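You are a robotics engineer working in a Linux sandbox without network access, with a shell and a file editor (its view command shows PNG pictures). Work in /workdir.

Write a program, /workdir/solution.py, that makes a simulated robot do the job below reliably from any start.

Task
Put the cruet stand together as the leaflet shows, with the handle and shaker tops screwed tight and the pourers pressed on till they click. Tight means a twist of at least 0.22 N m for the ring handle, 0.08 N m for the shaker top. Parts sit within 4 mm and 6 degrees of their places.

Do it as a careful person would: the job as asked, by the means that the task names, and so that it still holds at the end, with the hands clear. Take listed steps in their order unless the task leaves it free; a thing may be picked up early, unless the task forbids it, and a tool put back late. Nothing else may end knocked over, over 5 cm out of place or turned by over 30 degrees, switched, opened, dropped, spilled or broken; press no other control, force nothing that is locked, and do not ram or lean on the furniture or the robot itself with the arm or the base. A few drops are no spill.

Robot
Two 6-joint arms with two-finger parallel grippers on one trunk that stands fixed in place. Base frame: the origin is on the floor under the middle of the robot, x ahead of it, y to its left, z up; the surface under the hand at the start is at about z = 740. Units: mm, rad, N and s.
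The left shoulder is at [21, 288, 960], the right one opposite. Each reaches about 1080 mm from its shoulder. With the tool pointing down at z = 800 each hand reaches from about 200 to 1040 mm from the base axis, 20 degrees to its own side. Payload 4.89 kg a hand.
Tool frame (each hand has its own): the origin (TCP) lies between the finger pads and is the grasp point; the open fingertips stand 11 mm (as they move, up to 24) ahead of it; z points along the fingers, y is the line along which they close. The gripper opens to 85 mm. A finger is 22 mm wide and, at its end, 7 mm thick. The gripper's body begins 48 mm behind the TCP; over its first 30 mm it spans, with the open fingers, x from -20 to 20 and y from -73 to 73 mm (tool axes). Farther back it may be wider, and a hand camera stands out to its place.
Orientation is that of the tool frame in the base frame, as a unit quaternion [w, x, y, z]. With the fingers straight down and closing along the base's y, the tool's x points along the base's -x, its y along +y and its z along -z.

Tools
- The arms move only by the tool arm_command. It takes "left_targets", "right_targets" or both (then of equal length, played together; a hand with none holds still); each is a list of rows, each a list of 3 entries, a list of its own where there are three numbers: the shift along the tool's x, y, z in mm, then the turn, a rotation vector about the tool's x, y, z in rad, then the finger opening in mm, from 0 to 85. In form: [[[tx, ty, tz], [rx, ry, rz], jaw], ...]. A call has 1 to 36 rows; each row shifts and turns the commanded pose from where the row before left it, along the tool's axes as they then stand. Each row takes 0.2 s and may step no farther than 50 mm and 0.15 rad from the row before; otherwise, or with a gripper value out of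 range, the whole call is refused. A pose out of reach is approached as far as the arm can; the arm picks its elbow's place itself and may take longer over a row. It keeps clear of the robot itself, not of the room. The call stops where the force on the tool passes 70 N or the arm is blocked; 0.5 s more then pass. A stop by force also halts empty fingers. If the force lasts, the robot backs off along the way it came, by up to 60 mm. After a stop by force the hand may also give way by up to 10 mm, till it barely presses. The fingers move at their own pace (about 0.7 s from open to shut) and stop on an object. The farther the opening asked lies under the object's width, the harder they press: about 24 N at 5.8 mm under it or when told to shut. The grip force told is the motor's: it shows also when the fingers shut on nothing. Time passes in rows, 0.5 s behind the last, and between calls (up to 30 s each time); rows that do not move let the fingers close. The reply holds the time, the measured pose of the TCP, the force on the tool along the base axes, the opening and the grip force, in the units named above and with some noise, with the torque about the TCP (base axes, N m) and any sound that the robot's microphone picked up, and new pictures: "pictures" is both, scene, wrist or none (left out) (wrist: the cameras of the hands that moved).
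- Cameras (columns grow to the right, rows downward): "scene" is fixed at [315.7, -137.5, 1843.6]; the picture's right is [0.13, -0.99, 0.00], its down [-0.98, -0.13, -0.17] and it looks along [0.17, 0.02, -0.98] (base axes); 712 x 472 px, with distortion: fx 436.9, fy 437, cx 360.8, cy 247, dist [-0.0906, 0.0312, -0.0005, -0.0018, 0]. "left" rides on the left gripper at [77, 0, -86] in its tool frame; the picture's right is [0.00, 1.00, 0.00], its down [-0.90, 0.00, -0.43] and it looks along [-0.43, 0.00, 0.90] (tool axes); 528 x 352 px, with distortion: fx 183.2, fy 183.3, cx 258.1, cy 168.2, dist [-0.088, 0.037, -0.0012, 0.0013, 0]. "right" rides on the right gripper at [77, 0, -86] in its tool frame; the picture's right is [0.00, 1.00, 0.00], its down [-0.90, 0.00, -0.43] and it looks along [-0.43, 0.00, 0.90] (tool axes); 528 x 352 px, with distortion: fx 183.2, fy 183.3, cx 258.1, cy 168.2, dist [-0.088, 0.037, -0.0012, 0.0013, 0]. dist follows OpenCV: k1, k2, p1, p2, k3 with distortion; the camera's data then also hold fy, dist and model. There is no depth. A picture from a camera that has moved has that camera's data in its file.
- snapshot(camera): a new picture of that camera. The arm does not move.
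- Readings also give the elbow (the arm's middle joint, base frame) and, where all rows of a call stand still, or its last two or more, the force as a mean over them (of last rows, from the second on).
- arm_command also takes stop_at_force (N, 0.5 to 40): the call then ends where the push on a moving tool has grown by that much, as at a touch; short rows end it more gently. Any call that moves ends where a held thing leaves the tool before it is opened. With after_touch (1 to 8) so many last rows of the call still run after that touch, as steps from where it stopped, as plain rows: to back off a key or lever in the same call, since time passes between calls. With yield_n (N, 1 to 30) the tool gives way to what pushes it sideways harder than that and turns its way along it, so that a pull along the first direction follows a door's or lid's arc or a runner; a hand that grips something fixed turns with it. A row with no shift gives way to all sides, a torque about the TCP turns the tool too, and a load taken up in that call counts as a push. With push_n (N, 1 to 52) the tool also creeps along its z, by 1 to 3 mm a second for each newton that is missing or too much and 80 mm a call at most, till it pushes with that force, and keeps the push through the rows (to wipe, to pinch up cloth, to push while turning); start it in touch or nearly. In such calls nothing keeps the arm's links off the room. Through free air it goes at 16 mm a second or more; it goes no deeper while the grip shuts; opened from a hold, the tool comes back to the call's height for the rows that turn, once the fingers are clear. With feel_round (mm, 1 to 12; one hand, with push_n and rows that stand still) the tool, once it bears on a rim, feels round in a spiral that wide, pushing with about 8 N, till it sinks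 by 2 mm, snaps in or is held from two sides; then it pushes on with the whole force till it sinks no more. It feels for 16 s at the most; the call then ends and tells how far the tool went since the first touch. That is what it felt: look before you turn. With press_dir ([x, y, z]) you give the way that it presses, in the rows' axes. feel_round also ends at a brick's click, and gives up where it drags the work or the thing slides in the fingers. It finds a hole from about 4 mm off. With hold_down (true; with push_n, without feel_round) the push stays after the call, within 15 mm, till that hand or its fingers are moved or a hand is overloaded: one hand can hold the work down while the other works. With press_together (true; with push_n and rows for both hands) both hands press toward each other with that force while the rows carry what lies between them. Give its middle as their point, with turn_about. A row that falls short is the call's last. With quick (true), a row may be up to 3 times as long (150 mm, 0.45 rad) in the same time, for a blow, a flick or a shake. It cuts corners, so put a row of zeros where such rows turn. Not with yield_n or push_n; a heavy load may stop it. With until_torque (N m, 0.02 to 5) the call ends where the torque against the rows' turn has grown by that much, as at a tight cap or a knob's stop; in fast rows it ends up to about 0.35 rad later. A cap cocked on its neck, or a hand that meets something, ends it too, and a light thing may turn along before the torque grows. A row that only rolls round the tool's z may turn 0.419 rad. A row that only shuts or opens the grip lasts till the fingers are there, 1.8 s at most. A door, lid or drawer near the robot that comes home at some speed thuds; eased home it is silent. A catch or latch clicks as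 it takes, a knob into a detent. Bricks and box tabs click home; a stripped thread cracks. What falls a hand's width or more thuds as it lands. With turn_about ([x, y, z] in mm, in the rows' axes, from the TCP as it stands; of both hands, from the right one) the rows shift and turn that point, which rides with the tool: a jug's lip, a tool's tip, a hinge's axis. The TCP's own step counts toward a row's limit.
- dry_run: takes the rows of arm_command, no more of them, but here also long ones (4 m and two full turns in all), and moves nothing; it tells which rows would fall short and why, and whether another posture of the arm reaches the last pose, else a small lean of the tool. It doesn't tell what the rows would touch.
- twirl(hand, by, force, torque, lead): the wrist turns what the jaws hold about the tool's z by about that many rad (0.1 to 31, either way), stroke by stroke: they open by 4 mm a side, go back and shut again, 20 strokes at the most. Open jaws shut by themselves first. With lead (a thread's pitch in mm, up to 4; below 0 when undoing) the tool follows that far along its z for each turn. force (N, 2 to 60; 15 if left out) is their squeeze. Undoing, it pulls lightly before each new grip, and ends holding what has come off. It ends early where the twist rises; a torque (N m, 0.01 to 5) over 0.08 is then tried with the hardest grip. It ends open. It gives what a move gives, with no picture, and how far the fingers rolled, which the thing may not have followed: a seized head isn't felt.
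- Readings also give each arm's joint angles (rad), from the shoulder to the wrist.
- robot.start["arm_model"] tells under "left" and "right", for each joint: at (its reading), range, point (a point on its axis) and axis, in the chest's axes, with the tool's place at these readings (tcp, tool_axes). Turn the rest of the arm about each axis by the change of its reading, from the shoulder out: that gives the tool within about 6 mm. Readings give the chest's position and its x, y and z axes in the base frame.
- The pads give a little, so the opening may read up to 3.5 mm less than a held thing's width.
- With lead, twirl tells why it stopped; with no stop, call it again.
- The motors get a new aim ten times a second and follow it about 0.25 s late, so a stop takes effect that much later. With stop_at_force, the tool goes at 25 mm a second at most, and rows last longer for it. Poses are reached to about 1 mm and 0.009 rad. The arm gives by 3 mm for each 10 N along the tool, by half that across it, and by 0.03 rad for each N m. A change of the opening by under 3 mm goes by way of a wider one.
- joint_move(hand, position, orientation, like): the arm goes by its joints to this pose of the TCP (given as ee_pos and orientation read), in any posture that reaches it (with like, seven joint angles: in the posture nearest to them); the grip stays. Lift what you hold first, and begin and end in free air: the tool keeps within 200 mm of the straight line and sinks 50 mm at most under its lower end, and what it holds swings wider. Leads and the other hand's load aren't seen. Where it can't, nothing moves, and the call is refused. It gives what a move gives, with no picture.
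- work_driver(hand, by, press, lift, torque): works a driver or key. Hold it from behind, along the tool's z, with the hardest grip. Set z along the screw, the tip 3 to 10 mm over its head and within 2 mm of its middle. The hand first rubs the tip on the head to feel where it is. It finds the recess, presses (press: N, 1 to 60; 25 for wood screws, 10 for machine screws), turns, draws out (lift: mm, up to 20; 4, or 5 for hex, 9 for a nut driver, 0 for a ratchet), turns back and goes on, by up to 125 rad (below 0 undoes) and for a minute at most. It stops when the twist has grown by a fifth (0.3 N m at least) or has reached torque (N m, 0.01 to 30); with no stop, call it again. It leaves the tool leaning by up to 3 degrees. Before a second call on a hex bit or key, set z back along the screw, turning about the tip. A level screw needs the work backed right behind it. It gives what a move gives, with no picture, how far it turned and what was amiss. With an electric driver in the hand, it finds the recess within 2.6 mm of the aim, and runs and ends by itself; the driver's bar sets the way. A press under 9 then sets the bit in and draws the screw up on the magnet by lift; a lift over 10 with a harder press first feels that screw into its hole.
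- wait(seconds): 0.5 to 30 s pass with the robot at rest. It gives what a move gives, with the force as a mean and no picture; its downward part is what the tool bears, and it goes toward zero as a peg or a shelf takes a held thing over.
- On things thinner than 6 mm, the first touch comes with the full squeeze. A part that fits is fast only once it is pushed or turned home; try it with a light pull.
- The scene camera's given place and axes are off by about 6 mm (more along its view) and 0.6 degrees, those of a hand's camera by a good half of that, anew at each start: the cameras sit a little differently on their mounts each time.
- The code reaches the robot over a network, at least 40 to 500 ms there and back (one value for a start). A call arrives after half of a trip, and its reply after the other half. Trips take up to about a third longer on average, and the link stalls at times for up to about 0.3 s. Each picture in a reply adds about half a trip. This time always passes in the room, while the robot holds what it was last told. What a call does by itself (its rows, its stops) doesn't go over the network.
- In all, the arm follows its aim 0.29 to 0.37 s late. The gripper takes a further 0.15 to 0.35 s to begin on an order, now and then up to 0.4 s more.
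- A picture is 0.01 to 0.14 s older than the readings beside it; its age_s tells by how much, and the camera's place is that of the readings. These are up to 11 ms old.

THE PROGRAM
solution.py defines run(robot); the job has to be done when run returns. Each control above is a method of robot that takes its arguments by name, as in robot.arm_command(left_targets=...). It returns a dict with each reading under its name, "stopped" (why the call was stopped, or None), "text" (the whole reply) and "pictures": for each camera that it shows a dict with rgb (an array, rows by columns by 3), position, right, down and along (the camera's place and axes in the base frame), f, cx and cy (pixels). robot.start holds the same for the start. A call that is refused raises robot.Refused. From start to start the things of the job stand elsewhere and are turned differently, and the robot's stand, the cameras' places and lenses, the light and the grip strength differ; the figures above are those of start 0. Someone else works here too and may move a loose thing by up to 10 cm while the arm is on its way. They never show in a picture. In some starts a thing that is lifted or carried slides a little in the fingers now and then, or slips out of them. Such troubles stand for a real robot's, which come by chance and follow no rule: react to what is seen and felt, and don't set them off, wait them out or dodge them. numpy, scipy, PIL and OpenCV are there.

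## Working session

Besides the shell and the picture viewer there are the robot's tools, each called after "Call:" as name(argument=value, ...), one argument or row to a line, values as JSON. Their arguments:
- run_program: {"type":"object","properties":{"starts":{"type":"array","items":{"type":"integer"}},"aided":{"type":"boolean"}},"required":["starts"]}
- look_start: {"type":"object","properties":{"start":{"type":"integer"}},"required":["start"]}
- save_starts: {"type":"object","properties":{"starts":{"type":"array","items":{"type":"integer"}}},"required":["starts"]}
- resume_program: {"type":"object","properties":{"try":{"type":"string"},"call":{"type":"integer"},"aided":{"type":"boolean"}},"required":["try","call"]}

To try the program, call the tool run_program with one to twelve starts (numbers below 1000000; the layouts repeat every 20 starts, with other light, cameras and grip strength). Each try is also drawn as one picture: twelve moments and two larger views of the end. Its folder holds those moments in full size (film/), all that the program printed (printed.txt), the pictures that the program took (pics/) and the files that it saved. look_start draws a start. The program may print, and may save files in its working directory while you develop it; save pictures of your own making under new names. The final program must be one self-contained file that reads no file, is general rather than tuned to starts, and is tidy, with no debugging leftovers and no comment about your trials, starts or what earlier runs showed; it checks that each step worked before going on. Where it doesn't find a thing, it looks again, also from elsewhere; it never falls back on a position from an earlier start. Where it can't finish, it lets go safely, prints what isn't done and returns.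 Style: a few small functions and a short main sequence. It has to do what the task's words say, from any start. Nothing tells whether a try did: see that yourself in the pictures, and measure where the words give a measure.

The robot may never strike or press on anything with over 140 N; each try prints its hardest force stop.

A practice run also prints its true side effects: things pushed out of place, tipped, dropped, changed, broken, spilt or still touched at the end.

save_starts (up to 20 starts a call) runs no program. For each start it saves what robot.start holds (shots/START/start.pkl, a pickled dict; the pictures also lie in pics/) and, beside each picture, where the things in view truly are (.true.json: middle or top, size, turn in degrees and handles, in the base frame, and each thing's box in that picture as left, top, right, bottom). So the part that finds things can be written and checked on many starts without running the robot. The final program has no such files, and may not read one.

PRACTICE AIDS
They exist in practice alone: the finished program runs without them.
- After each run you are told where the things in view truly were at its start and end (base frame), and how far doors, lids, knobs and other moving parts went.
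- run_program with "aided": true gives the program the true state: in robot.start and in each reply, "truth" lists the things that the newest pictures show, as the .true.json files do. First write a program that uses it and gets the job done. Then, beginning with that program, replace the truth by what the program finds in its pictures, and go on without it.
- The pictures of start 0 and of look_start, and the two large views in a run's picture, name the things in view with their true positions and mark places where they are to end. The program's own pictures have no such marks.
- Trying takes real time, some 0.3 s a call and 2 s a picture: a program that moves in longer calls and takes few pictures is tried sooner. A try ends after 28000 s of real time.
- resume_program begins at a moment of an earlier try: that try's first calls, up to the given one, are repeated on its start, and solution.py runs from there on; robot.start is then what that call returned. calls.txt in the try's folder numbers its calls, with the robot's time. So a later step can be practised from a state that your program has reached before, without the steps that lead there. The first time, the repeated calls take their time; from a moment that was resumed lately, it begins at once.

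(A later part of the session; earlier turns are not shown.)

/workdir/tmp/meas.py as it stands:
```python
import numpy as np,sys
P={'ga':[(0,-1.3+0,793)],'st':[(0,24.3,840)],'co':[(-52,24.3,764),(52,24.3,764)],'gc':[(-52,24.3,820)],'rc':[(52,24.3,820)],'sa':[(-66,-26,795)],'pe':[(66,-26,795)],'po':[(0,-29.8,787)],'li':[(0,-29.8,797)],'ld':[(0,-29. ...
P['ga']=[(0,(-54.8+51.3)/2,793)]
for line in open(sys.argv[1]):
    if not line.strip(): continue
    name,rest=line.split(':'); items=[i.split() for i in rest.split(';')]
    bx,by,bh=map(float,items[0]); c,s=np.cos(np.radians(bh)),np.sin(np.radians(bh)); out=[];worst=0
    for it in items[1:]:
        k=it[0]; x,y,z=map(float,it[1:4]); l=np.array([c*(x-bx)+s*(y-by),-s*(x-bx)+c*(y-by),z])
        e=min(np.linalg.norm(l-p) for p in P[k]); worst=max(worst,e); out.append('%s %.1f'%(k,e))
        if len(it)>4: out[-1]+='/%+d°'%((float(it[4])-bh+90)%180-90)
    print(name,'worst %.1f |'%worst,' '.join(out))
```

Call:
run_program(
  starts=[414,442,444,445,446,447,448,449,450,451,454,458],
  aided=false,
)

```text
start 414: the program ran to its end; ended at 1800 s after 648 calls; force stops 0; side effects: none; picture: runs/036_start414/film.png
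truly, at the start (base frame, mm): marble cruet base middle [647.0, 191.0, 816.0], turned -92.0 degrees; ring gallery middle [588.0, 521.0, 754.0], turned 148.0 degrees; wooden stem middle [737.0, 377.0, 791.0], turned -88.0 degrees; cork coaster middle [481.0, 276.0, 744.0], turned -39.0 degrees; green oil cruet middle [450.0, -31.0, 791.0], turned 72.0 degrees; cork coaster middle [788.0, 468.0, 750.0], turned 131.0 degrees; red vinegar cruet middle [713.0, -236.0, 791.0], turned 139.0 degrees; white salt shaker middle [620.0, -114.0, 784.0], turned -23.0 degrees; black pepper shaker middle [762.0, 231.0, 775.0], turned 120.0 degrees; yellow mustard pot middle [781.0, -82.0, 776.0], turned 23.0 degrees; blue pot liner middle [926.0, -86.0, 772.0], turned 101.0 degrees; yellow pot lid middle [438.0, 64.0, 754.0], turned -174.0 degrees; ring handle middle [757.0, 320.0, 768.0], turned 39.0 degrees; green pourer middle [703.0, -194.0, 750.0], turned -149.0 degrees; red pourer middle [548.0, 151.0, 760.0], turned -163.0 degrees; shaker top middle [754.0, 123.0, 747.0], turned -2.0 degrees
truly, at the end (base frame, mm): marble cruet base middle [647.0, 191.0, 816.0], turned -92.0 degrees; ring gallery middle [645.0, 191.0, 793.0], turned -92.0 degrees; wooden stem middle [672.0, 190.0, 840.0], turned -106.0 degrees; cork coaster middle [674.0, 243.0, 764.0], turned -86.0 degrees; green oil cruet middle [673.0, 242.0, 820.0], turned 145.0 degrees; cork coaster middle [670.0, 138.0, 764.0], turned 159.0 degrees; red vinegar cruet middle [671.0, 138.0, 820.0], turned 167.0 degrees; white salt shaker middle [622.0, 257.0, 795.0], turned 87.0 degrees; black pepper shaker middle [619.0, 126.0, 795.0], turned 96.0 degrees; yellow mustard pot middle [617.0, 192.0, 787.0], turned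 46.0 degrees; blue pot liner middle [617.0, 191.0, 797.0], turned 114.0 degrees; yellow pot lid middle [617.0, 192.0, 835.0], turned -176.0 degrees; ring handle middle [672.0, 190.0, 911.0], turned -93.0 degrees; green pourer middle [673.0, 242.0, 881.0], turned 174.0 degrees; red pourer middle [671.0, 138.0, 881.0], turned 120.0 degrees; shaker top middle [622.0, 257.0, 830.0], turned -137.0 degrees
The left coaster is in place.
Standing the right coaster on a free spot.
The right coaster is in place.
The gallery is in place.
The stem is in place.
The ring handle is in place.
The pot is not where it was seen; looking for it.
The pot is in place.
The liner is in place.
The lid is in place.
The salt shaker is in place.
The pepper shaker is in place.
The salt top is in place.
The pepper top is in place.
The green cruet is in place.
The red cruet is in place.
Standing the green pourer on a free spot.
Standing the green pourer on a free spot.
Trouble: the right hand was stopped: stopped in row 4 (right hand): the held thing left the tool; the commanded pose is now the measured one.
Standing the green pourer on a free spot.
The green pourer is in place.
The red pourer is in place.

start 442: the program ran to its end; ended at 1636 s after 658 calls; force stops 0; side effects: none; picture: runs/036_start442/film.png
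truly, at the start (base frame, mm): marble cruet base middle [586.0, 50.0, 816.0], turned -90.0 degrees; ring gallery middle [576.0, 423.0, 753.0], turned -141.0 degrees; wooden stem middle [722.0, 214.0, 791.0], turned -91.0 degrees; cork coaster middle [420.0, 54.0, 744.0], turned 128.0 degrees; green oil cruet middle [539.0, -303.0, 800.0], turned 3.0 degrees; cork coaster middle [636.0, 228.0, 753.0], turned -102.0 degrees; red vinegar cruet middle [644.0, -234.0, 800.0], turned -180.0 degrees; white salt shaker middle [723.0, -65.0, 778.0], turned 156.0 degrees; black pepper shaker middle [387.0, -127.0, 775.0], turned -85.0 degrees; yellow mustard pot middle [374.0, -37.0, 767.0], turned -155.0 degrees; blue pot liner middle [712.0, -23.0, 772.0], turned -175.0 degrees; yellow pot lid middle [737.0, 69.0, 754.0], turned -29.0 degrees; ring handle middle [403.0, 214.0, 768.0], turned 36.0 degrees; green pourer middle [428.0, -266.0, 760.0], turned -133.0 degrees; red pourer middle [561.0, -162.0, 769.0], turned 95.0 degrees; shaker top middle [888.0, -279.0, 747.0], turned -34.0 degrees
truly, at the end (base frame, mm): marble cruet base middle [522.0, 43.0, 816.0], turned -72.0 degrees; ring gallery middle [521.0, 42.0, 793.0], turned -72.0 degrees; wooden stem middle [546.0, 51.0, 840.0], turned -102.0 degrees; cork coaster middle [562.0, 0.0, 764.0], turned 72.0 degrees; green oil cruet middle [530.0, 99.0, 820.0], turned -144.0 degrees; cork coaster middle [529.0, 100.0, 764.0], turned -114.0 degrees; red vinegar cruet middle [562.0, 1.0, 820.0], turned 168.0 degrees; white salt shaker middle [477.0, 96.0, 795.0], turned 170.0 degrees; black pepper shaker middle [518.0, -28.0, 795.0], turned -89.0 degrees; yellow mustard pot middle [494.0, 32.0, 787.0], turned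 -92.0 degrees; blue pot liner middle [494.0, 32.0, 797.0], turned -156.0 degrees; yellow pot lid middle [494.0, 32.0, 835.0], turned -146.0 degrees; ring handle middle [546.0, 50.0, 911.0], turned -68.0 degrees; green pourer middle [530.0, 99.0, 881.0], turned -38.0 degrees; red pourer middle [562.0, 1.0, 881.0], turned -172.0 degrees; shaker top middle [477.0, 96.0, 830.0], turned -163.0 degrees
The left coaster is in place.
The right coaster is in place.
The gallery is in place.
The stem is in place.
Trouble: the left hand was stopped: stopped in row 8 (left hand): the held thing left the tool; the commanded pose is now the measured one.
The ring handle is in place.
The pot is in place.
Standing the salt shaker on a free spot.
The liner is in place.
The lid is in place.
The salt shaker is in place.
The pepper shaker is in place.
The salt top is in place.
The pepper top is in place.
The green cruet is in place.
The red cruet is in place.
The green pourer is in place.
The red pourer is in place.

start 444: the program ran to its end; ended at 1831 s after 637 calls; force stops 0; side effects: none; picture: runs/036_start444/film.png
truly, at the start (base frame, mm): marble cruet base middle [625.0, 5.0, 816.0], turned -95.0 degrees; ring gallery middle [532.0, 315.0, 754.0], turned 165.0 degrees; wooden stem middle [732.0, 189.0, 791.0], turned -84.0 degrees; cork coaster middle [756.0, 33.0, 744.0], turned 82.0 degrees; green oil cruet middle [831.0, -452.0, 791.0], turned 140.0 degrees; cork coaster middle [684.0, 376.0, 753.0], turned -176.0 degrees; red vinegar cruet middle [879.0, -318.0, 763.0], turned 94.0 degrees; white salt shaker middle [444.0, -108.0, 775.0], turned -134.0 degrees; black pepper shaker middle [413.0, -266.0, 775.0], turned -117.0 degrees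; yellow mustard pot middle [767.0, -76.0, 767.0], turned 130.0 degrees; blue pot liner middle [665.0, -353.0, 781.0], turned 137.0 degrees; yellow pot lid middle [502.0, -428.0, 754.0], turned 166.0 degrees; ring handle middle [416.0, 76.0, 768.0], turned 22.0 degrees; green pourer middle [554.0, -197.0, 769.0], turned 42.0 degrees; red pourer middle [774.0, -211.0, 769.0], turned -105.0 degrees; shaker top middle [360.0, -128.0, 747.0], turned 165.0 degrees
truly, at the end (base frame, mm): marble cruet base middle [625.0, 5.0, 816.0], turned -95.0 degrees; ring gallery middle [623.0, 4.0, 793.0], turned -95.0 degrees; wooden stem middle [649.0, 3.0, 840.0], turned -103.0 degrees; cork coaster middle [645.0, -49.0, 764.0], turned 32.0 degrees; green oil cruet middle [655.0, 55.0, 820.0], turned 45.0 degrees; cork coaster middle [653.0, 54.0, 764.0], turned 120.0 degrees; red vinegar cruet middle [645.0, -49.0, 820.0], turned 116.0 degrees; white salt shaker middle [604.0, 72.0, 795.0], turned 167.0 degrees; black pepper shaker middle [593.0, -60.0, 795.0], turned -5.0 degrees; yellow mustard pot middle [595.0, 7.0, 787.0], turned 140.0 degrees; blue pot liner middle [595.0, 7.0, 797.0], turned 163.0 degrees; yellow pot lid middle [595.0, 7.0, 835.0], turned -19.0 degrees; ring handle middle [649.0, 3.0, 911.0], turned -97.0 degrees; green pourer middle [655.0, 55.0, 881.0], turned 113.0 degrees; red pourer middle [645.0, -49.0, 881.0], turned -20.0 degrees; shaker top middle [593.0, -60.0, 830.0], turned 99.0 degrees
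The left coaster is in place.
The right coaster is in place.
The gallery is in place.
The stem is in place.
The ring handle is in place.
The pot is in place.
The liner is in place.
The lid is in place.
Trouble: the right hand was stopped: stopped in row 8 (right hand): the held thing left the tool; the commanded pose is now the measured one.
The salt shaker is in place.
The pepper shaker is in place.
The salt top is in place.
The pepper top is in place.
The green cruet is in place.
Laying the red cruet on a free spot.
Standing the red cruet on a free spot.
The red cruet is in place.
The green pourer is in place.
The red pourer is in place.

start 445: the program ran to its end; ended at 1715 s after 630 calls; force stops 0; side effects: none; picture: runs/036_start445/film.png
truly, at the start (base frame, mm): marble cruet base middle [572.0, 107.0, 816.0], turned 14.0 degrees; ring gallery middle [591.0, 467.0, 754.0], turned -167.0 degrees; wooden stem middle [766.0, 270.0, 791.0], turned -90.0 degrees; cork coaster middle [601.0, 323.0, 753.0], turned 167.0 degrees; green oil cruet middle [723.0, -302.0, 791.0], turned 81.0 degrees; cork coaster middle [424.0, 326.0, 744.0], turned 22.0 degrees; red vinegar cruet middle [604.0, -335.0, 791.0], turned -25.0 degrees; white salt shaker middle [767.0, -3.0, 784.0], turned 162.0 degrees; black pepper shaker middle [449.0, -204.0, 775.0], turned -86.0 degrees; yellow mustard pot middle [951.0, -248.0, 767.0], turned -169.0 degrees; blue pot liner middle [650.0, -18.0, 781.0], turned 35.0 degrees; yellow pot lid middle [774.0, 171.0, 754.0], turned -126.0 degrees; ring handle middle [677.0, 356.0, 777.0], turned -148.0 degrees; green pourer middle [804.0, -154.0, 769.0], turned -91.0 degrees; red pourer middle [709.0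, -46.0, 769.0], turned 167.0 degrees; shaker top middle [401.0, -284.0, 747.0], turned 83.0 degrees
truly, at the end (base frame, mm): marble cruet base middle [571.0, 107.0, 816.0], turned 15.0 degrees; ring gallery middle [571.0, 105.0, 793.0], turned 14.0 degrees; wooden stem middle [565.0, 131.0, 840.0], turned -106.0 degrees; cork coaster middle [514.0, 118.0, 764.0], turned -133.0 degrees; green oil cruet middle [515.0, 118.0, 820.0], turned 156.0 degrees; cork coaster middle [615.0, 144.0, 764.0], turned 7.0 degrees; red vinegar cruet middle [615.0, 144.0, 820.0], turned 34.0 degrees; white salt shaker middle [513.0, 65.0, 795.0], turned -142.0 degrees; black pepper shaker middle [641.0, 98.0, 795.0], turned 102.0 degrees; yellow mustard pot middle [579.0, 78.0, 787.0], turned -109.0 degrees; blue pot liner middle [579.0, 79.0, 797.0], turned 50.0 degrees; yellow pot lid middle [578.0, 78.0, 835.0], turned -171.0 degrees; ring handle middle [565.0, 131.0, 911.0], turned -164.0 degrees; green pourer middle [515.0, 117.0, 881.0], turned -76.0 degrees; red pourer middle [616.0, 144.0, 881.0], turned 167.0 degrees; shaker top middle [513.0, 65.0, 830.0], turned 104.0 degrees
The left coaster is in place.
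The right coaster is in place.
The gallery is in place.
The stem is in place.
The ring handle is in place.
The pot is in place.
The liner is in place.
The lid is in place.
The salt shaker is in place.
The pepper shaker is in place.
The salt top is in place.
The pepper top is not where it was seen; looking for it.
The pepper top is in place.
The green cruet is in place.
The red cruet is in place.
The green pourer is in place.
The red pourer is in place.

start 446: the program ran to its end; ended at 1601 s after 645 calls; force stops 0; side effects: none; picture: runs/036_start446/film.png
truly, at the start (base frame, mm): marble cruet base middle [738.0, 90.0, 816.0], turned -178.0 degrees; ring gallery middle [751.0, 386.0, 754.0], turned -88.0 degrees; wooden stem middle [824.0, 211.0, 791.0], turned -93.0 degrees; cork coaster middle [550.0, 24.0, 744.0], turned 176.0 degrees; green oil cruet middle [963.0, -218.0, 791.0], turned 146.0 degrees; cork coaster middle [557.0, 125.0, 744.0], turned 163.0 degrees; red vinegar cruet middle [453.0, -213.0, 791.0], turned -165.0 degrees; white salt shaker middle [727.0, -137.0, 784.0], turned 54.0 degrees; black pepper shaker middle [667.0, -277.0, 784.0], turned -102.0 degrees; yellow mustard pot middle [801.0, -162.0, 776.0], turned -23.0 degrees; blue pot liner middle [459.0, -47.0, 772.0], turned -76.0 degrees; yellow pot lid middle [681.0, -31.0, 754.0], turned 106.0 degrees; ring handle middle [462.0, 148.0, 768.0], turned 121.0 degrees; green pourer middle [742.0, -34.0, 760.0], turned -113.0 degrees; red pourer middle [642.0, -172.0, 769.0], turned 77.0 degrees; shaker top middle [476.0, -303.0, 747.0], turned -149.0 degrees
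truly, at the end (base frame, mm): marble cruet base middle [739.0, 90.0, 816.0], turned -178.0 degrees; ring gallery middle [739.0, 92.0, 793.0], turned -177.0 degrees; wooden stem middle [740.0, 65.0, 840.0], turned -106.0 degrees; cork coaster middle [792.0, 68.0, 764.0], turned 179.0 degrees; green oil cruet middle [792.0, 69.0, 820.0], turned 163.0 degrees; cork coaster middle [688.0, 64.0, 764.0], turned 135.0 degrees; red vinegar cruet middle [689.0, 63.0, 820.0], turned 17.0 degrees; white salt shaker middle [804.0, 120.0, 795.0], turned 132.0 degrees; black pepper shaker middle [671.0, 114.0, 795.0], turned -48.0 degrees; yellow mustard pot middle [738.0, 120.0, 787.0], turned -35.0 degrees; yellow pot lid middle [737.0, 120.0, 835.0], turned 92.0 degrees; ring handle middle [740.0, 66.0, 911.0], turned 179.0 degrees; green pourer middle [792.0, 69.0, 881.0], turned -141.0 degrees; red pourer middle [689.0, 63.0, 881.0], turned 64.0 degrees; shaker top middle [671.0, 114.0, 830.0], turned 114.0 degrees; shaker top middle [804.0, 120.0, 830.0], turned 48.0 degrees
The left coaster is in place.
The right coaster is in place.
The gallery is in place.
The stem is in place.
The ring handle is in place.
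The pot is in place.
The liner is in place.
The lid is in place.
The salt shaker is in place.
The pepper shaker is in place.
The salt top is in place.
The pepper top is in place.
Trouble: there is no free way for the right hand.
The green cruet is in place.
The red cruet is in place.
The green pourer is in place.
The red pourer is in place.

start 447: the program ran to its end; ended at 1526 s after 628 calls; force stops 0; side effects: none; picture: runs/036_start447/film.png
truly, at the start (base frame, mm): marble cruet base middle [568.0, 91.0, 816.0], turned -88.0 degrees; ring gallery middle [672.0, 493.0, 753.0], turned 150.0 degrees; wooden stem middle [727.0, 285.0, 791.0], turned -89.0 degrees; cork coaster middle [424.0, 119.0, 744.0], turned 65.0 degrees; green oil cruet middle [723.0, -149.0, 800.0], turned 159.0 degrees; cork coaster middle [533.0, 266.0, 753.0], turned -146.0 degrees; red vinegar cruet middle [561.0, -72.0, 800.0], turned -56.0 degrees; white salt shaker middle [399.0, -116.0, 775.0], turned -152.0 degrees; black pepper shaker middle [593.0, -350.0, 775.0], turned 33.0 degrees; yellow mustard pot middle [643.0, -74.0, 776.0], turned 46.0 degrees; blue pot liner middle [701.0, -350.0, 772.0], turned 39.0 degrees; yellow pot lid middle [637.0, -150.0, 763.0], turned 169.0 degrees; ring handle middle [423.0, 247.0, 768.0], turned 51.0 degrees; green pourer middle [428.0, -180.0, 760.0], turned 124.0 degrees; red pourer middle [482.0, -241.0, 769.0], turned 103.0 degrees; shaker top middle [833.0, -162.0, 747.0], turned 151.0 degrees
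truly, at the end (base frame, mm): marble cruet base middle [569.0, 91.0, 816.0], turned -88.0 degrees; ring gallery middle [567.0, 91.0, 793.0], turned -88.0 degrees; wooden stem middle [594.0, 91.0, 840.0], turned -132.0 degrees; cork coaster middle [594.0, 39.0, 764.0], turned 37.0 degrees; green oil cruet middle [591.0, 144.0, 820.0], turned 25.0 degrees; cork coaster middle [591.0, 144.0, 764.0], turned -175.0 degrees; red vinegar cruet middle [594.0, 40.0, 820.0], turned -55.0 degrees; white salt shaker middle [541.0, 156.0, 795.0], turned -40.0 degrees; black pepper shaker middle [544.0, 24.0, 795.0], turned 150.0 degrees; yellow mustard pot middle [540.0, 90.0, 787.0], turned 63.0 degrees; blue pot liner middle [539.0, 90.0, 797.0], turned 42.0 degrees; yellow pot lid middle [539.0, 90.0, 835.0], turned -35.0 degrees; ring handle middle [593.0, 91.0, 911.0], turned 99.0 degrees; green pourer middle [591.0, 144.0, 881.0], turned -161.0 degrees; red pourer middle [594.0, 40.0, 881.0], turned 165.0 degrees; shaker top middle [541.0, 156.0, 830.0], turned 123.0 degrees
The left coaster is in place.
The right coaster is in place.
The gallery has slid in the fingers.
The gallery is in place.
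Trouble: the left hand was stopped: stopped in row 1 (left hand): the held thing left the tool; the commanded pose is now the measured one.
The stem is in place.
Trouble: the ring handle has left the fingers.
The ring handle is in place.
The pot is in place.
The liner is in place.
The lid is in place.
The salt shaker is in place.
The pepper shaker is in place.
The salt top is in place.
The pepper top is in place.
The green cruet is in place.
The red cruet is in place.
The green pourer is in place.
The red pourer is in place.

start 448: the program ran to its end; ended at 1551 s after 627 calls; force stops 0; side effects: none; picture: runs/036_start448/film.png
truly, at the start (base frame, mm): marble cruet base middle [638.0, 9.0, 816.0], turned -90.0 degrees; ring gallery middle [652.0, 365.0, 754.0], turned -76.0 degrees; wooden stem middle [772.0, 194.0, 791.0], turned -84.0 degrees; cork coaster middle [468.0, 24.0, 744.0], turned 70.0 degrees; green oil cruet middle [600.0, -256.0, 800.0], turned 156.0 degrees; cork coaster middle [629.0, 211.0, 753.0], turned -178.0 degrees; red vinegar cruet middle [802.0, -346.0, 800.0], turned -123.0 degrees; white salt shaker middle [461.0, -98.0, 775.0], turned 27.0 degrees; black pepper shaker middle [726.0, -182.0, 784.0], turned -137.0 degrees; yellow mustard pot middle [753.0, -13.0, 767.0], turned 103.0 degrees; blue pot liner middle [701.0, -315.0, 781.0], turned -94.0 degrees; yellow pot lid middle [398.0, -291.0, 754.0], turned -9.0 degrees; ring handle middle [799.0, -110.0, 768.0], turned 168.0 degrees; green pourer middle [541.0, 24.0, 760.0], turned 62.0 degrees; red pourer middle [792.0, -424.0, 760.0], turned 86.0 degrees; shaker top middle [515.0, -353.0, 752.0], turned 175.0 degrees
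truly, at the end (base frame, mm): marble cruet base middle [638.0, 9.0, 816.0], turned -90.0 degrees; ring gallery middle [636.0, 9.0, 793.0], turned -91.0 degrees; wooden stem middle [662.0, 9.0, 840.0], turned -99.0 degrees; cork coaster middle [662.0, -42.0, 764.0], turned 40.0 degrees; green oil cruet middle [663.0, 61.0, 820.0], turned 8.0 degrees; cork coaster middle [663.0, 61.0, 764.0], turned 137.0 degrees; red vinegar cruet middle [662.0, -42.0, 820.0], turned -123.0 degrees; white salt shaker middle [613.0, 74.0, 795.0], turned 139.0 degrees; black pepper shaker middle [612.0, -57.0, 795.0], turned -18.0 degrees; yellow mustard pot middle [609.0, 10.0, 787.0], turned 102.0 degrees; blue pot liner middle [609.0, 10.0, 797.0], turned -50.0 degrees; yellow pot lid middle [609.0, 10.0, 835.0], turned 95.0 degrees; ring handle middle [663.0, 9.0, 911.0], turned -91.0 degrees; green pourer middle [663.0, 61.0, 881.0], turned -14.0 degrees; red pourer middle [662.0, -42.0, 881.0], turned -124.0 degrees; shaker top middle [612.0, -57.0, 830.0], turned 117.0 degrees
The left coaster is in place.
The right coaster is in place.
The gallery is in place.
The stem is in place.
The ring handle is in place.
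The pot is in place.
The liner is in place.
The lid is in place.
The salt shaker is in place.
The pepper shaker is in place.
The salt top is in place.
Standing the pepper top on a free spot.
The pepper top is in place.
The green cruet is in place.
The red cruet is in place.
The green pourer is in place.
Trouble: the fingers closed to 0 mm on the red pourer.
The red pourer is in place.

start 449: the program ran to its end; ended at 1769 s after 660 calls; force stops 0; side effects: none; picture: runs/036_start449/film.png
truly, at the start (base frame, mm): marble cruet base middle [504.0, -5.0, 816.0], turned -86.0 degrees; ring gallery middle [534.0, 401.0, 754.0], turned 35.0 degrees; wooden stem middle [723.0, 223.0, 791.0], turned -88.0 degrees; cork coaster middle [381.0, 190.0, 744.0], turned -30.0 degrees; green oil cruet middle [705.0, -140.0, 800.0], turned 103.0 degrees; cork coaster middle [689.0, -24.0, 744.0], turned 37.0 degrees; red vinegar cruet middle [827.0, -277.0, 764.0], turned 88.0 degrees; white salt shaker middle [708.0, -406.0, 775.0], turned 8.0 degrees; black pepper shaker middle [438.0, -221.0, 775.0], turned 59.0 degrees; yellow mustard pot middle [633.0, -239.0, 776.0], turned 101.0 degrees; blue pot liner middle [426.0, -159.0, 756.0], turned -91.0 degrees; yellow pot lid middle [393.0, -325.0, 754.0], turned 174.0 degrees; ring handle middle [679.0, 106.0, 768.0], turned -55.0 degrees; green pourer middle [527.0, -248.0, 769.0], turned -157.0 degrees; red pourer middle [578.0, -331.0, 769.0], turned -33.0 degrees; shaker top middle [554.0, -424.0, 747.0], turned 113.0 degrees
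truly, at the end (base frame, mm): marble cruet base middle [504.0, -5.0, 816.0], turned -86.0 degrees; ring gallery middle [503.0, -5.0, 793.0], turned -86.0 degrees; wooden stem middle [529.0, -3.0, 840.0], turned -113.0 degrees; cork coaster middle [525.0, 48.0, 764.0], turned -55.0 degrees; green oil cruet middle [525.0, 48.0, 820.0], turned -13.0 degrees; cork coaster middle [532.0, -56.0, 764.0], turned -3.0 degrees; red vinegar cruet middle [532.0, -54.0, 820.0], turned -76.0 degrees; white salt shaker middle [474.0, 59.0, 795.0], turned 149.0 degrees; black pepper shaker middle [482.0, -73.0, 795.0], turned 171.0 degrees; yellow mustard pot middle [475.0, -7.0, 787.0], turned 137.0 degrees; blue pot liner middle [475.0, -7.0, 797.0], turned 119.0 degrees; yellow pot lid middle [474.0, -8.0, 835.0], turned -46.0 degrees; ring handle middle [529.0, -3.0, 911.0], turned -83.0 degrees; green pourer middle [525.0, 48.0, 881.0], turned -62.0 degrees; red pourer middle [533.0, -54.0, 881.0], turned 61.0 degrees; shaker top middle [474.0, 59.0, 830.0], turned 27.0 degrees
The left coaster is in place.
The right coaster is in place.
The gallery is in place.
The stem is in place.
The ring handle is in place.
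The pot is in place.
Standing the liner on a free spot.
The liner is in place.
The lid is in place.
The salt shaker is in place.
The pepper shaker is in place.
The salt top is in place.
Laying the red cruet on a free spot.
The pepper top is in place.
The green cruet is in place.
Standing the red cruet on a free spot.
The red cruet is in place.
The green pourer is in place.
The red pourer is in place.

start 450: the program ran to its end; ended at 2760 s after 988 calls; force stops 0; side effects: none; picture: runs/036_start450/film.png
truly, at the start (base frame, mm): marble cruet base middle [736.0, 150.0, 816.0], turned -90.0 degrees; ring gallery middle [784.0, 448.0, 754.0], turned -21.0 degrees; wooden stem middle [865.0, 340.0, 791.0], turned -87.0 degrees; cork coaster middle [853.0, 282.0, 749.0], turned 61.0 degrees; green oil cruet middle [555.0, -46.0, 791.0], turned -97.0 degrees; cork coaster middle [610.0, 393.0, 751.0], turned 115.0 degrees; red vinegar cruet middle [885.0, -11.0, 800.0], turned -166.0 degrees; white salt shaker middle [541.0, -176.0, 775.0], turned -65.0 degrees; black pepper shaker middle [755.0, -72.0, 784.0], turned -178.0 degrees; yellow mustard pot middle [929.0, -126.0, 771.0], turned 177.0 degrees; blue pot liner middle [642.0, -311.0, 772.0], turned -146.0 degrees; yellow pot lid middle [864.0, 77.0, 754.0], turned 36.0 degrees; ring handle middle [851.0, 170.0, 768.0], turned 118.0 degrees; green pourer middle [572.0, 181.0, 760.0], turned -150.0 degrees; red pourer middle [635.0, 212.0, 760.0], turned 179.0 degrees; shaker top middle [626.0, -247.0, 747.0], turned 77.0 degrees
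truly, at the end (base frame, mm): marble cruet base middle [736.0, 150.0, 816.0], turned -90.0 degrees; ring gallery middle [735.0, 150.0, 793.0], turned -90.0 degrees; wooden stem middle [760.0, 150.0, 840.0], turned -75.0 degrees; cork coaster middle [760.0, 98.0, 764.0], turned 92.0 degrees; green oil cruet middle [760.0, 202.0, 820.0], turned -55.0 degrees; cork coaster middle [760.0, 202.0, 764.0], turned 70.0 degrees; red vinegar cruet middle [761.0, 98.0, 820.0], turned 43.0 degrees; white salt shaker middle [710.0, 217.0, 795.0], turned -118.0 degrees; black pepper shaker middle [711.0, 85.0, 795.0], turned 146.0 degrees; yellow mustard pot middle [706.0, 151.0, 787.0], turned -138.0 degrees; blue pot liner middle [707.0, 151.0, 797.0], turned -116.0 degrees; yellow pot lid middle [707.0, 151.0, 835.0], turned 21.0 degrees; ring handle middle [761.0, 150.0, 911.0], turned -90.0 degrees; green pourer middle [760.0, 202.0, 881.0], turned 120.0 degrees; red pourer middle [761.0, 98.0, 881.0], turned 135.0 degrees; shaker top middle [710.0, 217.0, 830.0], turned 18.0 degrees
Standing the left coaster on a free spot.
The left coaster is in place.
Standing the right coaster on a free spot.
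The right coaster is in place.
Standing the stem on a free spot.
Trouble: the left hand was stopped: stopped in row 1 (left hand): the held thing left the tool; the commanded pose is now the measured one.
Trouble: no hand can get at the gallery.
The gallery is not where it was seen; looking for it.
Trouble: no hand can get at the gallery.
The gallery is in place.
Trouble: the left hand was stopped: stopped in row 13 (left hand): the held thing left the tool; the commanded pose is now the measured one.
Standing the stem on a free spot.
Trouble: the left hand was stopped: stopped in row 1 (left hand): the held thing left the tool; the commanded pose is now the measured one.
Standing the stem on a free spot.
Trouble: the left hand was stopped: stopped in row 13 (left hand): the held thing left the tool; the commanded pose is now the measured one.
The stem is in place.
Trouble: the left hand was stopped: stopped in row 7 (left hand): the held thing left the tool; the commanded pose is now the measured one.
The ring handle is in place.
Standing the pot on a free spot.
The pot is in place.
The liner is in place.
The lid is in place.
The salt shaker is in place.
The pepper shaker is in place.
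The salt top is in place.
Standing the pepper top on a free spot.
The pepper top is in place.
The green cruet is in place.
Trouble: the right hand was stopped: stopped in row 7 (right hand): the held thing left the tool; the commanded pose is now the measured one.
Standing the red cruet on a free spot.
Standing the red cruet on a free spot.
The red cruet is in place.
The green pourer is in place.
The red pourer is in place.

start 451: the program ran to its end; ended at 1496 s after 622 calls; force stops 0; side effects: none; picture: runs/036_start451/film.png
truly, at the start (base frame, mm): marble cruet base middle [596.0, 143.0, 816.0], turned -93.0 degrees; ring gallery middle [560.0, 515.0, 754.0], turned 25.0 degrees; wooden stem middle [729.0, 324.0, 791.0], turned -88.0 degrees; cork coaster middle [585.0, 304.0, 753.0], turned -103.0 degrees; green oil cruet middle [811.0, -217.0, 791.0], turned 59.0 degrees; cork coaster middle [733.0, 214.0, 744.0], turned -39.0 degrees; red vinegar cruet middle [440.0, -264.0, 791.0], turned -41.0 degrees; white salt shaker middle [710.0, -105.0, 784.0], turned 75.0 degrees; black pepper shaker middle [419.0, -128.0, 775.0], turned 123.0 degrees; yellow mustard pot middle [642.0, -5.0, 776.0], turned -166.0 degrees; blue pot liner middle [624.0, -75.0, 781.0], turned -138.0 degrees; yellow pot lid middle [673.0, -266.0, 754.0], turned -85.0 degrees; ring handle middle [434.0, 239.0, 768.0], turned 37.0 degrees; green pourer middle [401.0, -22.0, 760.0], turned 142.0 degrees; red pourer middle [509.0, -29.0, 769.0], turned -96.0 degrees; shaker top middle [705.0, -182.0, 756.0], turned -28.0 degrees
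truly, at the end (base frame, mm): marble cruet base middle [596.0, 143.0, 816.0], turned -92.0 degrees; ring gallery middle [594.0, 143.0, 793.0], turned -92.0 degrees; wooden stem middle [620.0, 142.0, 840.0], turned -107.0 degrees; cork coaster middle [623.0, 194.0, 764.0], turned -106.0 degrees; green oil cruet middle [623.0, 194.0, 820.0], turned 57.0 degrees; cork coaster middle [618.0, 90.0, 764.0], turned -102.0 degrees; red vinegar cruet middle [619.0, 91.0, 820.0], turned 33.0 degrees; white salt shaker middle [572.0, 210.0, 795.0], turned 143.0 degrees; black pepper shaker middle [567.0, 79.0, 795.0], turned -127.0 degrees; yellow mustard pot middle [565.0, 144.0, 787.0], turned -124.0 degrees; blue pot liner middle [566.0, 144.0, 797.0], turned -110.0 degrees; yellow pot lid middle [566.0, 144.0, 835.0], turned -58.0 degrees; ring handle middle [620.0, 142.0, 911.0], turned -92.0 degrees; green pourer middle [623.0, 194.0, 881.0], turned 94.0 degrees; red pourer middle [619.0, 91.0, 881.0], turned -139.0 degrees; shaker top middle [567.0, 79.0, 830.0], turned -64.0 degrees
The left coaster is in place.
The right coaster is in place.
Trouble: the left hand was stopped: stopped in row 8 (left hand): the held thing left the tool; the commanded pose is now the measured one.
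The gallery is in place.
The stem is in place.
The ring handle is in place.
The pot is in place.
The liner is in place.
The lid is in place.
The salt shaker is in place.
The pepper shaker is in place.
The salt top is in place.
The pepper top is in place.
The green cruet is in place.
The red cruet is in place.
The green pourer is in place.
The red pourer is in place.

start 454: the program ran to its end; ended at 1661 s after 658 calls; force stops 0; side effects: none; picture: runs/036_start454/film.png
truly, at the start (base frame, mm): marble cruet base middle [647.0, 191.0, 816.0], turned -92.0 degrees; ring gallery middle [588.0, 521.0, 754.0], turned 148.0 degrees; wooden stem middle [737.0, 377.0, 791.0], turned -88.0 degrees; cork coaster middle [481.0, 276.0, 744.0], turned -39.0 degrees; green oil cruet middle [450.0, -31.0, 791.0], turned 72.0 degrees; cork coaster middle [788.0, 468.0, 750.0], turned 131.0 degrees; red vinegar cruet middle [713.0, -236.0, 791.0], turned 139.0 degrees; white salt shaker middle [620.0, -114.0, 784.0], turned -23.0 degrees; black pepper shaker middle [762.0, 231.0, 775.0], turned 120.0 degrees; yellow mustard pot middle [781.0, -82.0, 776.0], turned 23.0 degrees; blue pot liner middle [926.0, -86.0, 772.0], turned 101.0 degrees; yellow pot lid middle [438.0, 64.0, 754.0], turned -174.0 degrees; ring handle middle [757.0, 320.0, 768.0], turned 39.0 degrees; green pourer middle [703.0, -194.0, 750.0], turned -149.0 degrees; red pourer middle [548.0, 151.0, 760.0], turned -163.0 degrees; shaker top middle [754.0, 123.0, 747.0], turned -2.0 degrees
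truly, at the end (base frame, mm): marble cruet base middle [647.0, 191.0, 816.0], turned -92.0 degrees; ring gallery middle [645.0, 191.0, 793.0], turned -92.0 degrees; wooden stem middle [671.0, 191.0, 840.0], turned -106.0 degrees; cork coaster middle [673.0, 243.0, 764.0], turned -86.0 degrees; green oil cruet middle [673.0, 242.0, 820.0], turned 145.0 degrees; cork coaster middle [671.0, 138.0, 764.0], turned 72.0 degrees; red vinegar cruet middle [671.0, 138.0, 820.0], turned 168.0 degrees; white salt shaker middle [622.0, 258.0, 795.0], turned 111.0 degrees; black pepper shaker middle [619.0, 125.0, 795.0], turned 75.0 degrees; yellow mustard pot middle [618.0, 192.0, 787.0], turned 50.0 degrees; blue pot liner middle [618.0, 192.0, 797.0], turned 98.0 degrees; yellow pot lid middle [617.0, 192.0, 835.0], turned 64.0 degrees; ring handle middle [672.0, 190.0, 911.0], turned -91.0 degrees; green pourer middle [673.0, 242.0, 881.0], turned -120.0 degrees; red pourer middle [671.0, 138.0, 881.0], turned 120.0 degrees; shaker top middle [622.0, 258.0, 830.0], turned -136.0 degrees
The left coaster is in place.
Standing the right coaster on a free spot.
The right coaster is in place.
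The gallery is in place.
The stem is in place.
The ring handle is in place.
The pot is in place.
The liner is in place.
The lid is in place.
The salt shaker is in place.
The pepper shaker is in place.
The salt top is in place.
The pepper top is in place.
The green cruet is in place.
The red cruet is in place.
Standing the green pourer on a free spot.
The green pourer is in place.
The red pourer is in place.

start 458: the program ran to its end; ended at 1866 s after 753 calls; force stops 0; side effects: none; picture: runs/036_start458/film.png
truly, at the start (base frame, mm): marble cruet base middle [754.0, 150.0, 816.0], turned -91.0 degrees; ring gallery middle [709.0, 589.0, 752.0], turned 148.0 degrees; wooden stem middle [865.0, 390.0, 791.0], turned -80.0 degrees; cork coaster middle [601.0, 87.0, 744.0], turned 78.0 degrees; green oil cruet middle [904.0, -171.0, 800.0], turned -176.0 degrees; cork coaster middle [880.0, 190.0, 744.0], turned 158.0 degrees; red vinegar cruet middle [866.0, -95.0, 800.0], turned -90.0 degrees; white salt shaker middle [862.0, 86.0, 775.0], turned 155.0 degrees; black pepper shaker middle [761.0, -63.0, 784.0], turned -170.0 degrees; yellow mustard pot middle [871.0, -259.0, 767.0], turned -143.0 degrees; blue pot liner middle [628.0, 199.0, 772.0], turned -121.0 degrees; yellow pot lid middle [797.0, -258.0, 754.0], turned 168.0 degrees; ring handle middle [589.0, 286.0, 748.0], turned -39.0 degrees; green pourer middle [460.0, 76.0, 760.0], turned 147.0 degrees; red pourer middle [568.0, -299.0, 760.0], turned 132.0 degrees; shaker top middle [764.0, -127.0, 756.0], turned -65.0 degrees
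truly, at the end (base frame, mm): marble cruet base middle [755.0, 150.0, 816.0], turned -92.0 degrees; ring gallery middle [753.0, 150.0, 793.0], turned -92.0 degrees; wooden stem middle [779.0, 149.0, 840.0], turned -95.0 degrees; cork coaster middle [780.0, 201.0, 764.0], turned 52.0 degrees; green oil cruet middle [781.0, 201.0, 820.0], turned -118.0 degrees; cork coaster middle [778.0, 98.0, 764.0], turned 111.0 degrees; red vinegar cruet middle [777.0, 98.0, 820.0], turned -62.0 degrees; white salt shaker middle [730.0, 217.0, 795.0], turned -170.0 degrees; black pepper shaker middle [727.0, 85.0, 795.0], turned -110.0 degrees; yellow mustard pot middle [726.0, 151.0, 787.0], turned -115.0 degrees; blue pot liner middle [725.0, 151.0, 797.0], turned -107.0 degrees; yellow pot lid middle [725.0, 150.0, 835.0], turned -179.0 degrees; ring handle middle [779.0, 149.0, 911.0], turned 88.0 degrees; green pourer middle [781.0, 201.0, 881.0], turned 85.0 degrees; red pourer middle [777.0, 98.0, 881.0], turned -170.0 degrees; shaker top middle [727.0, 85.0, 830.0], turned -147.0 degrees
The left coaster is in place.
The right coaster is in place.
The gallery is in place.
The stem is in place.
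The ring handle is in place.
The pot is not where it was seen; looking for it.
The pot is in place.
The liner is in place.
The lid is in place.
The salt shaker is in place.
Trouble: the left hand was stopped: stopped in row 8 (left hand): the held thing left the tool; the commanded pose is now the measured one.
The pepper shaker is in place.
Standing the salt top on a free spot.
The salt top is in place.
The pepper top is in place.
Standing the green cruet on a free spot.
The green cruet is in place.
The red cruet is in place.
The green pourer is in place.
The red pourer is in place.
```

```bash
cd /workdir; cat > tmp/end036.txt <<'E'
414: 647 191 -92; ga 645 191 793 -92; st 672 190 840; co 674 243 764; gc 673 242 820; co 670 138 764; rc 671 138 820; sa 622 257 795; pe 619 126 795; po 617 192 787; li 617 191 797; ld 617 192 835; ha 672 190 911 -93; gp 673 242 881; rp 671 138 881; to 622 257 830
442: 522 43 -72; ga 521 42 793 -72; st 546 51 840; co 562 0 764; gc 530 99 820; co 529 100 764; rc 562 1 820; sa 477 96 795; pe 518 -28 795; po 494 32 787; li 494 32 797; ld 494 32 835; ha 546 50 911 -68; gp 530 99 881; rp 562 1 881; to 477 96 830
444: 625 5 -95; ga 623 4 793 -95; st 649 3 840; co 645 -49 764; gc 655 55 820; co 653 54 764; rc 645 -49 820; sa 604 72 795; pe 593 -60 795; po 595 7 787; li 595 7 797; ld 595 7 835; ha 649 3 911 -97; gp 655 55 881; rp 645 -49 881; to 593 -60 830
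445: 571 107 15; ga 571 105 793 14; st 565 131 840; co 514 118 764; gc 515 118 820; co 615 144 764; rc 615 144 820; sa 513 65 795; pe 641 98 795; po 579 78 787; li 579 79 797; ld 578 78 835; ha 565 131 911 -164; gp 515 117 881; rp 616 144 881; to 513 65 830
446: 739 90 -178; ga 739 92 793 -177; st 740 65 840; co 792 68 764; gc 792 69 820; co 688 64 764; rc 689 63 820; sa 804 120 795; pe 671 114 795; po 738 120 787; ld 737 120 835; ha 740 66 911 179; gp 792 69 881; rp 689 63 881; to 671 114 830; to 804 120 830
447: 569 91 -88; ga 567 91 793 -88; st 594 91 840; co 594 39 764; gc 591 144 820; co 591 144 764; rc 594 40 820; sa 541 156 795; pe 544 24 795; po 540 90 787; li 539 90 797; ld 539 90 835; ha 593 91 911 99; gp 591 144 881; rp 594 40 881; to 541 156 830
448: 638 9 -90; ga 636 9 793 -91; st 662 9 840; co 662 -42 764; gc 663 61 820; co 663 61 764; rc 662 -42 820; sa 613 74 795; pe 612 -57 795; po 609 10 787; li 609 10 797; ld 609 10 835; ha 663 9 911 -91; gp 663 61 881; rp 662 -42 881; to 612 -57 830
449: 504 -5 -86; ga 503 -5 793 -86; st 529 -3 840; co 525 48 764; gc 525 48 820; co 532 -56 764; rc 532 -54 820; sa 474 59 795; pe 482 -73 795; po 475 -7 787; li 475 -7 797; ld 474 -8 835; ha 529 -3 911 -83; gp 525 48 881; rp 533 -54 881; to 474 59 830
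450: 736 150 -90; ga 735 150 793 -90; st 760 150 840; co 760 98 764; gc 760 202 820; co 760 202 764; rc 761 98 820; sa 710 217 795; pe 711 85 795; po 706 151 787; li 707 151 797; ld 707 151 835; ha 761 150 911 -90; gp 760 202 881; rp 761 98 881; to 710 217 830
451: 596 143 -92; ga 594 143 793 -92; st 620 142 840; co 623 194 764; gc 623 194 820; co 618 90 764; rc 619 91 820; sa 572 210 795; pe 567 79 795; po 565 144 787; li 566 144 797; ld 566 144 835; ha 620 142 911 -92; gp 623 194 881; rp 619 91 881; to 567 79 830
454: 647 191 -92; ga 645 191 793 -92; st 671 191 840; co 673 243 764; gc 673 242 820; co 671 138 764; rc 671 138 820; sa 622 258 795; pe 619 125 795; po 618 192 787; li 618 192 797; ld 617 192 835; ha 672 190 911 -91; gp 673 242 881; rp 671 138 881; to 622 258 830
458: 755 150 -92; ga 753 150 793 -92; st 779 149 840; co 780 201 764; gc 781 201 820; co 778 98 764; rc 777 98 820; sa 730 217 795; pe 727 85 795; po 726 151 787; li 725 151 797; ld 725 150 835; ha 779 149 911 88; gp 781 201 881; rp 777 98 881; to 727 85 830
E
python3 tmp/meas.py tmp/end036.txt
```

```text
414 worst 1.6 | ga 0.3/+0° st 0.7 co 1.3 gc 0.2 co 0.6 rc 1.5 sa 1.6 pe 0.3 po 0.2 li 1.1 ld 0.2 ha 0.7/-1° gp 0.2 rp 1.5 to 1.6
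442 worst 1.8 | ga 0.8/+0° st 1.0 co 1.3 gc 1.4 co 0.1 rc 0.8 sa 1.7 pe 0.4 po 1.8 li 1.8 ld 1.8 ha 1.0/+4° gp 1.4 rp 0.8 to 1.7
444 worst 1.6 | ga 1.2/+0° st 0.2 co 0.3 gc 1.3 co 1.0 rc 0.3 sa 1.3 pe 1.6 po 0.7 li 0.7 ld 0.7 ha 0.2/-2° gp 1.3 rp 0.3 to 1.6
445 worst 1.1 | ga 0.5/-1° st 0.6 co 1.1 gc 1.1 co 0.1 rc 0.1 sa 1.0 pe 1.1 po 0.4 li 0.8 ld 0.7 ha 0.6/+1° gp 0.5 rp 1.1 to 1.0
446 worst 1.7 | ga 0.3/+1° st 0.7 co 0.5 gc 1.5 co 0.2 rc 1.4 sa 1.7 pe 1.2 po 0.2 ld 1.0 ha 0.3/-3° gp 1.5 rp 1.4 to 1.2 to 1.7
447 worst 1.4 | ga 0.3/+0° st 1.1 co 1.4 gc 0.5 co 0.5 rc 1.1 sa 0.3 pe 1.3 po 0.8 li 0.2 ld 0.2 ha 0.9/+7° gp 0.5 rp 1.1 to 0.3
448 worst 1.4 | ga 0.2/-1° st 0.3 co 1.0 gc 0.7 co 0.7 rc 1.0 sa 1.4 pe 0.0 po 1.3 li 1.3 ld 1.3 ha 0.7/-1° gp 0.7 rp 1.0 to 0.0
449 worst 1.6 | ga 0.8/+0° st 0.8 co 0.7 gc 0.7 co 0.8 rc 1.2 sa 0.5 pe 0.8 po 0.7 li 0.7 ld 1.0 ha 0.8/+3° gp 0.7 rp 1.6 to 0.5
450 worst 1.4 | ga 0.8/+0° st 0.3 co 0.3 gc 0.3 co 0.3 rc 0.7 sa 1.0 pe 1.4 po 1.0 li 1.3 ld 1.3 ha 0.7/+0° gp 0.3 rp 0.7 to 1.0
451 worst 1.3 | ga 0.3/+0° st 0.3 co 0.9 gc 0.9 co 0.5 rc 1.0 sa 0.3 pe 1.3 po 1.2 li 0.2 ld 0.2 ha 0.3/+0° gp 0.9 rp 1.0 to 1.3
454 worst 1.5 | ga 0.3/+0° st 0.9 co 0.9 gc 0.2 co 1.5 rc 1.5 sa 1.3 pe 1.0 po 0.8 li 0.8 ld 0.2 ha 0.7/+1° gp 0.2 rp 1.5 to 1.3
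458 worst 1.3 | ga 0.3/+0° st 0.3 co 1.1 gc 0.2 co 1.0 rc 0.9 sa 1.3 pe 0.3 po 0.8 li 0.2 ld 1.1 ha 0.3/+0° gp 0.2 rp 0.9 to 0.3
```

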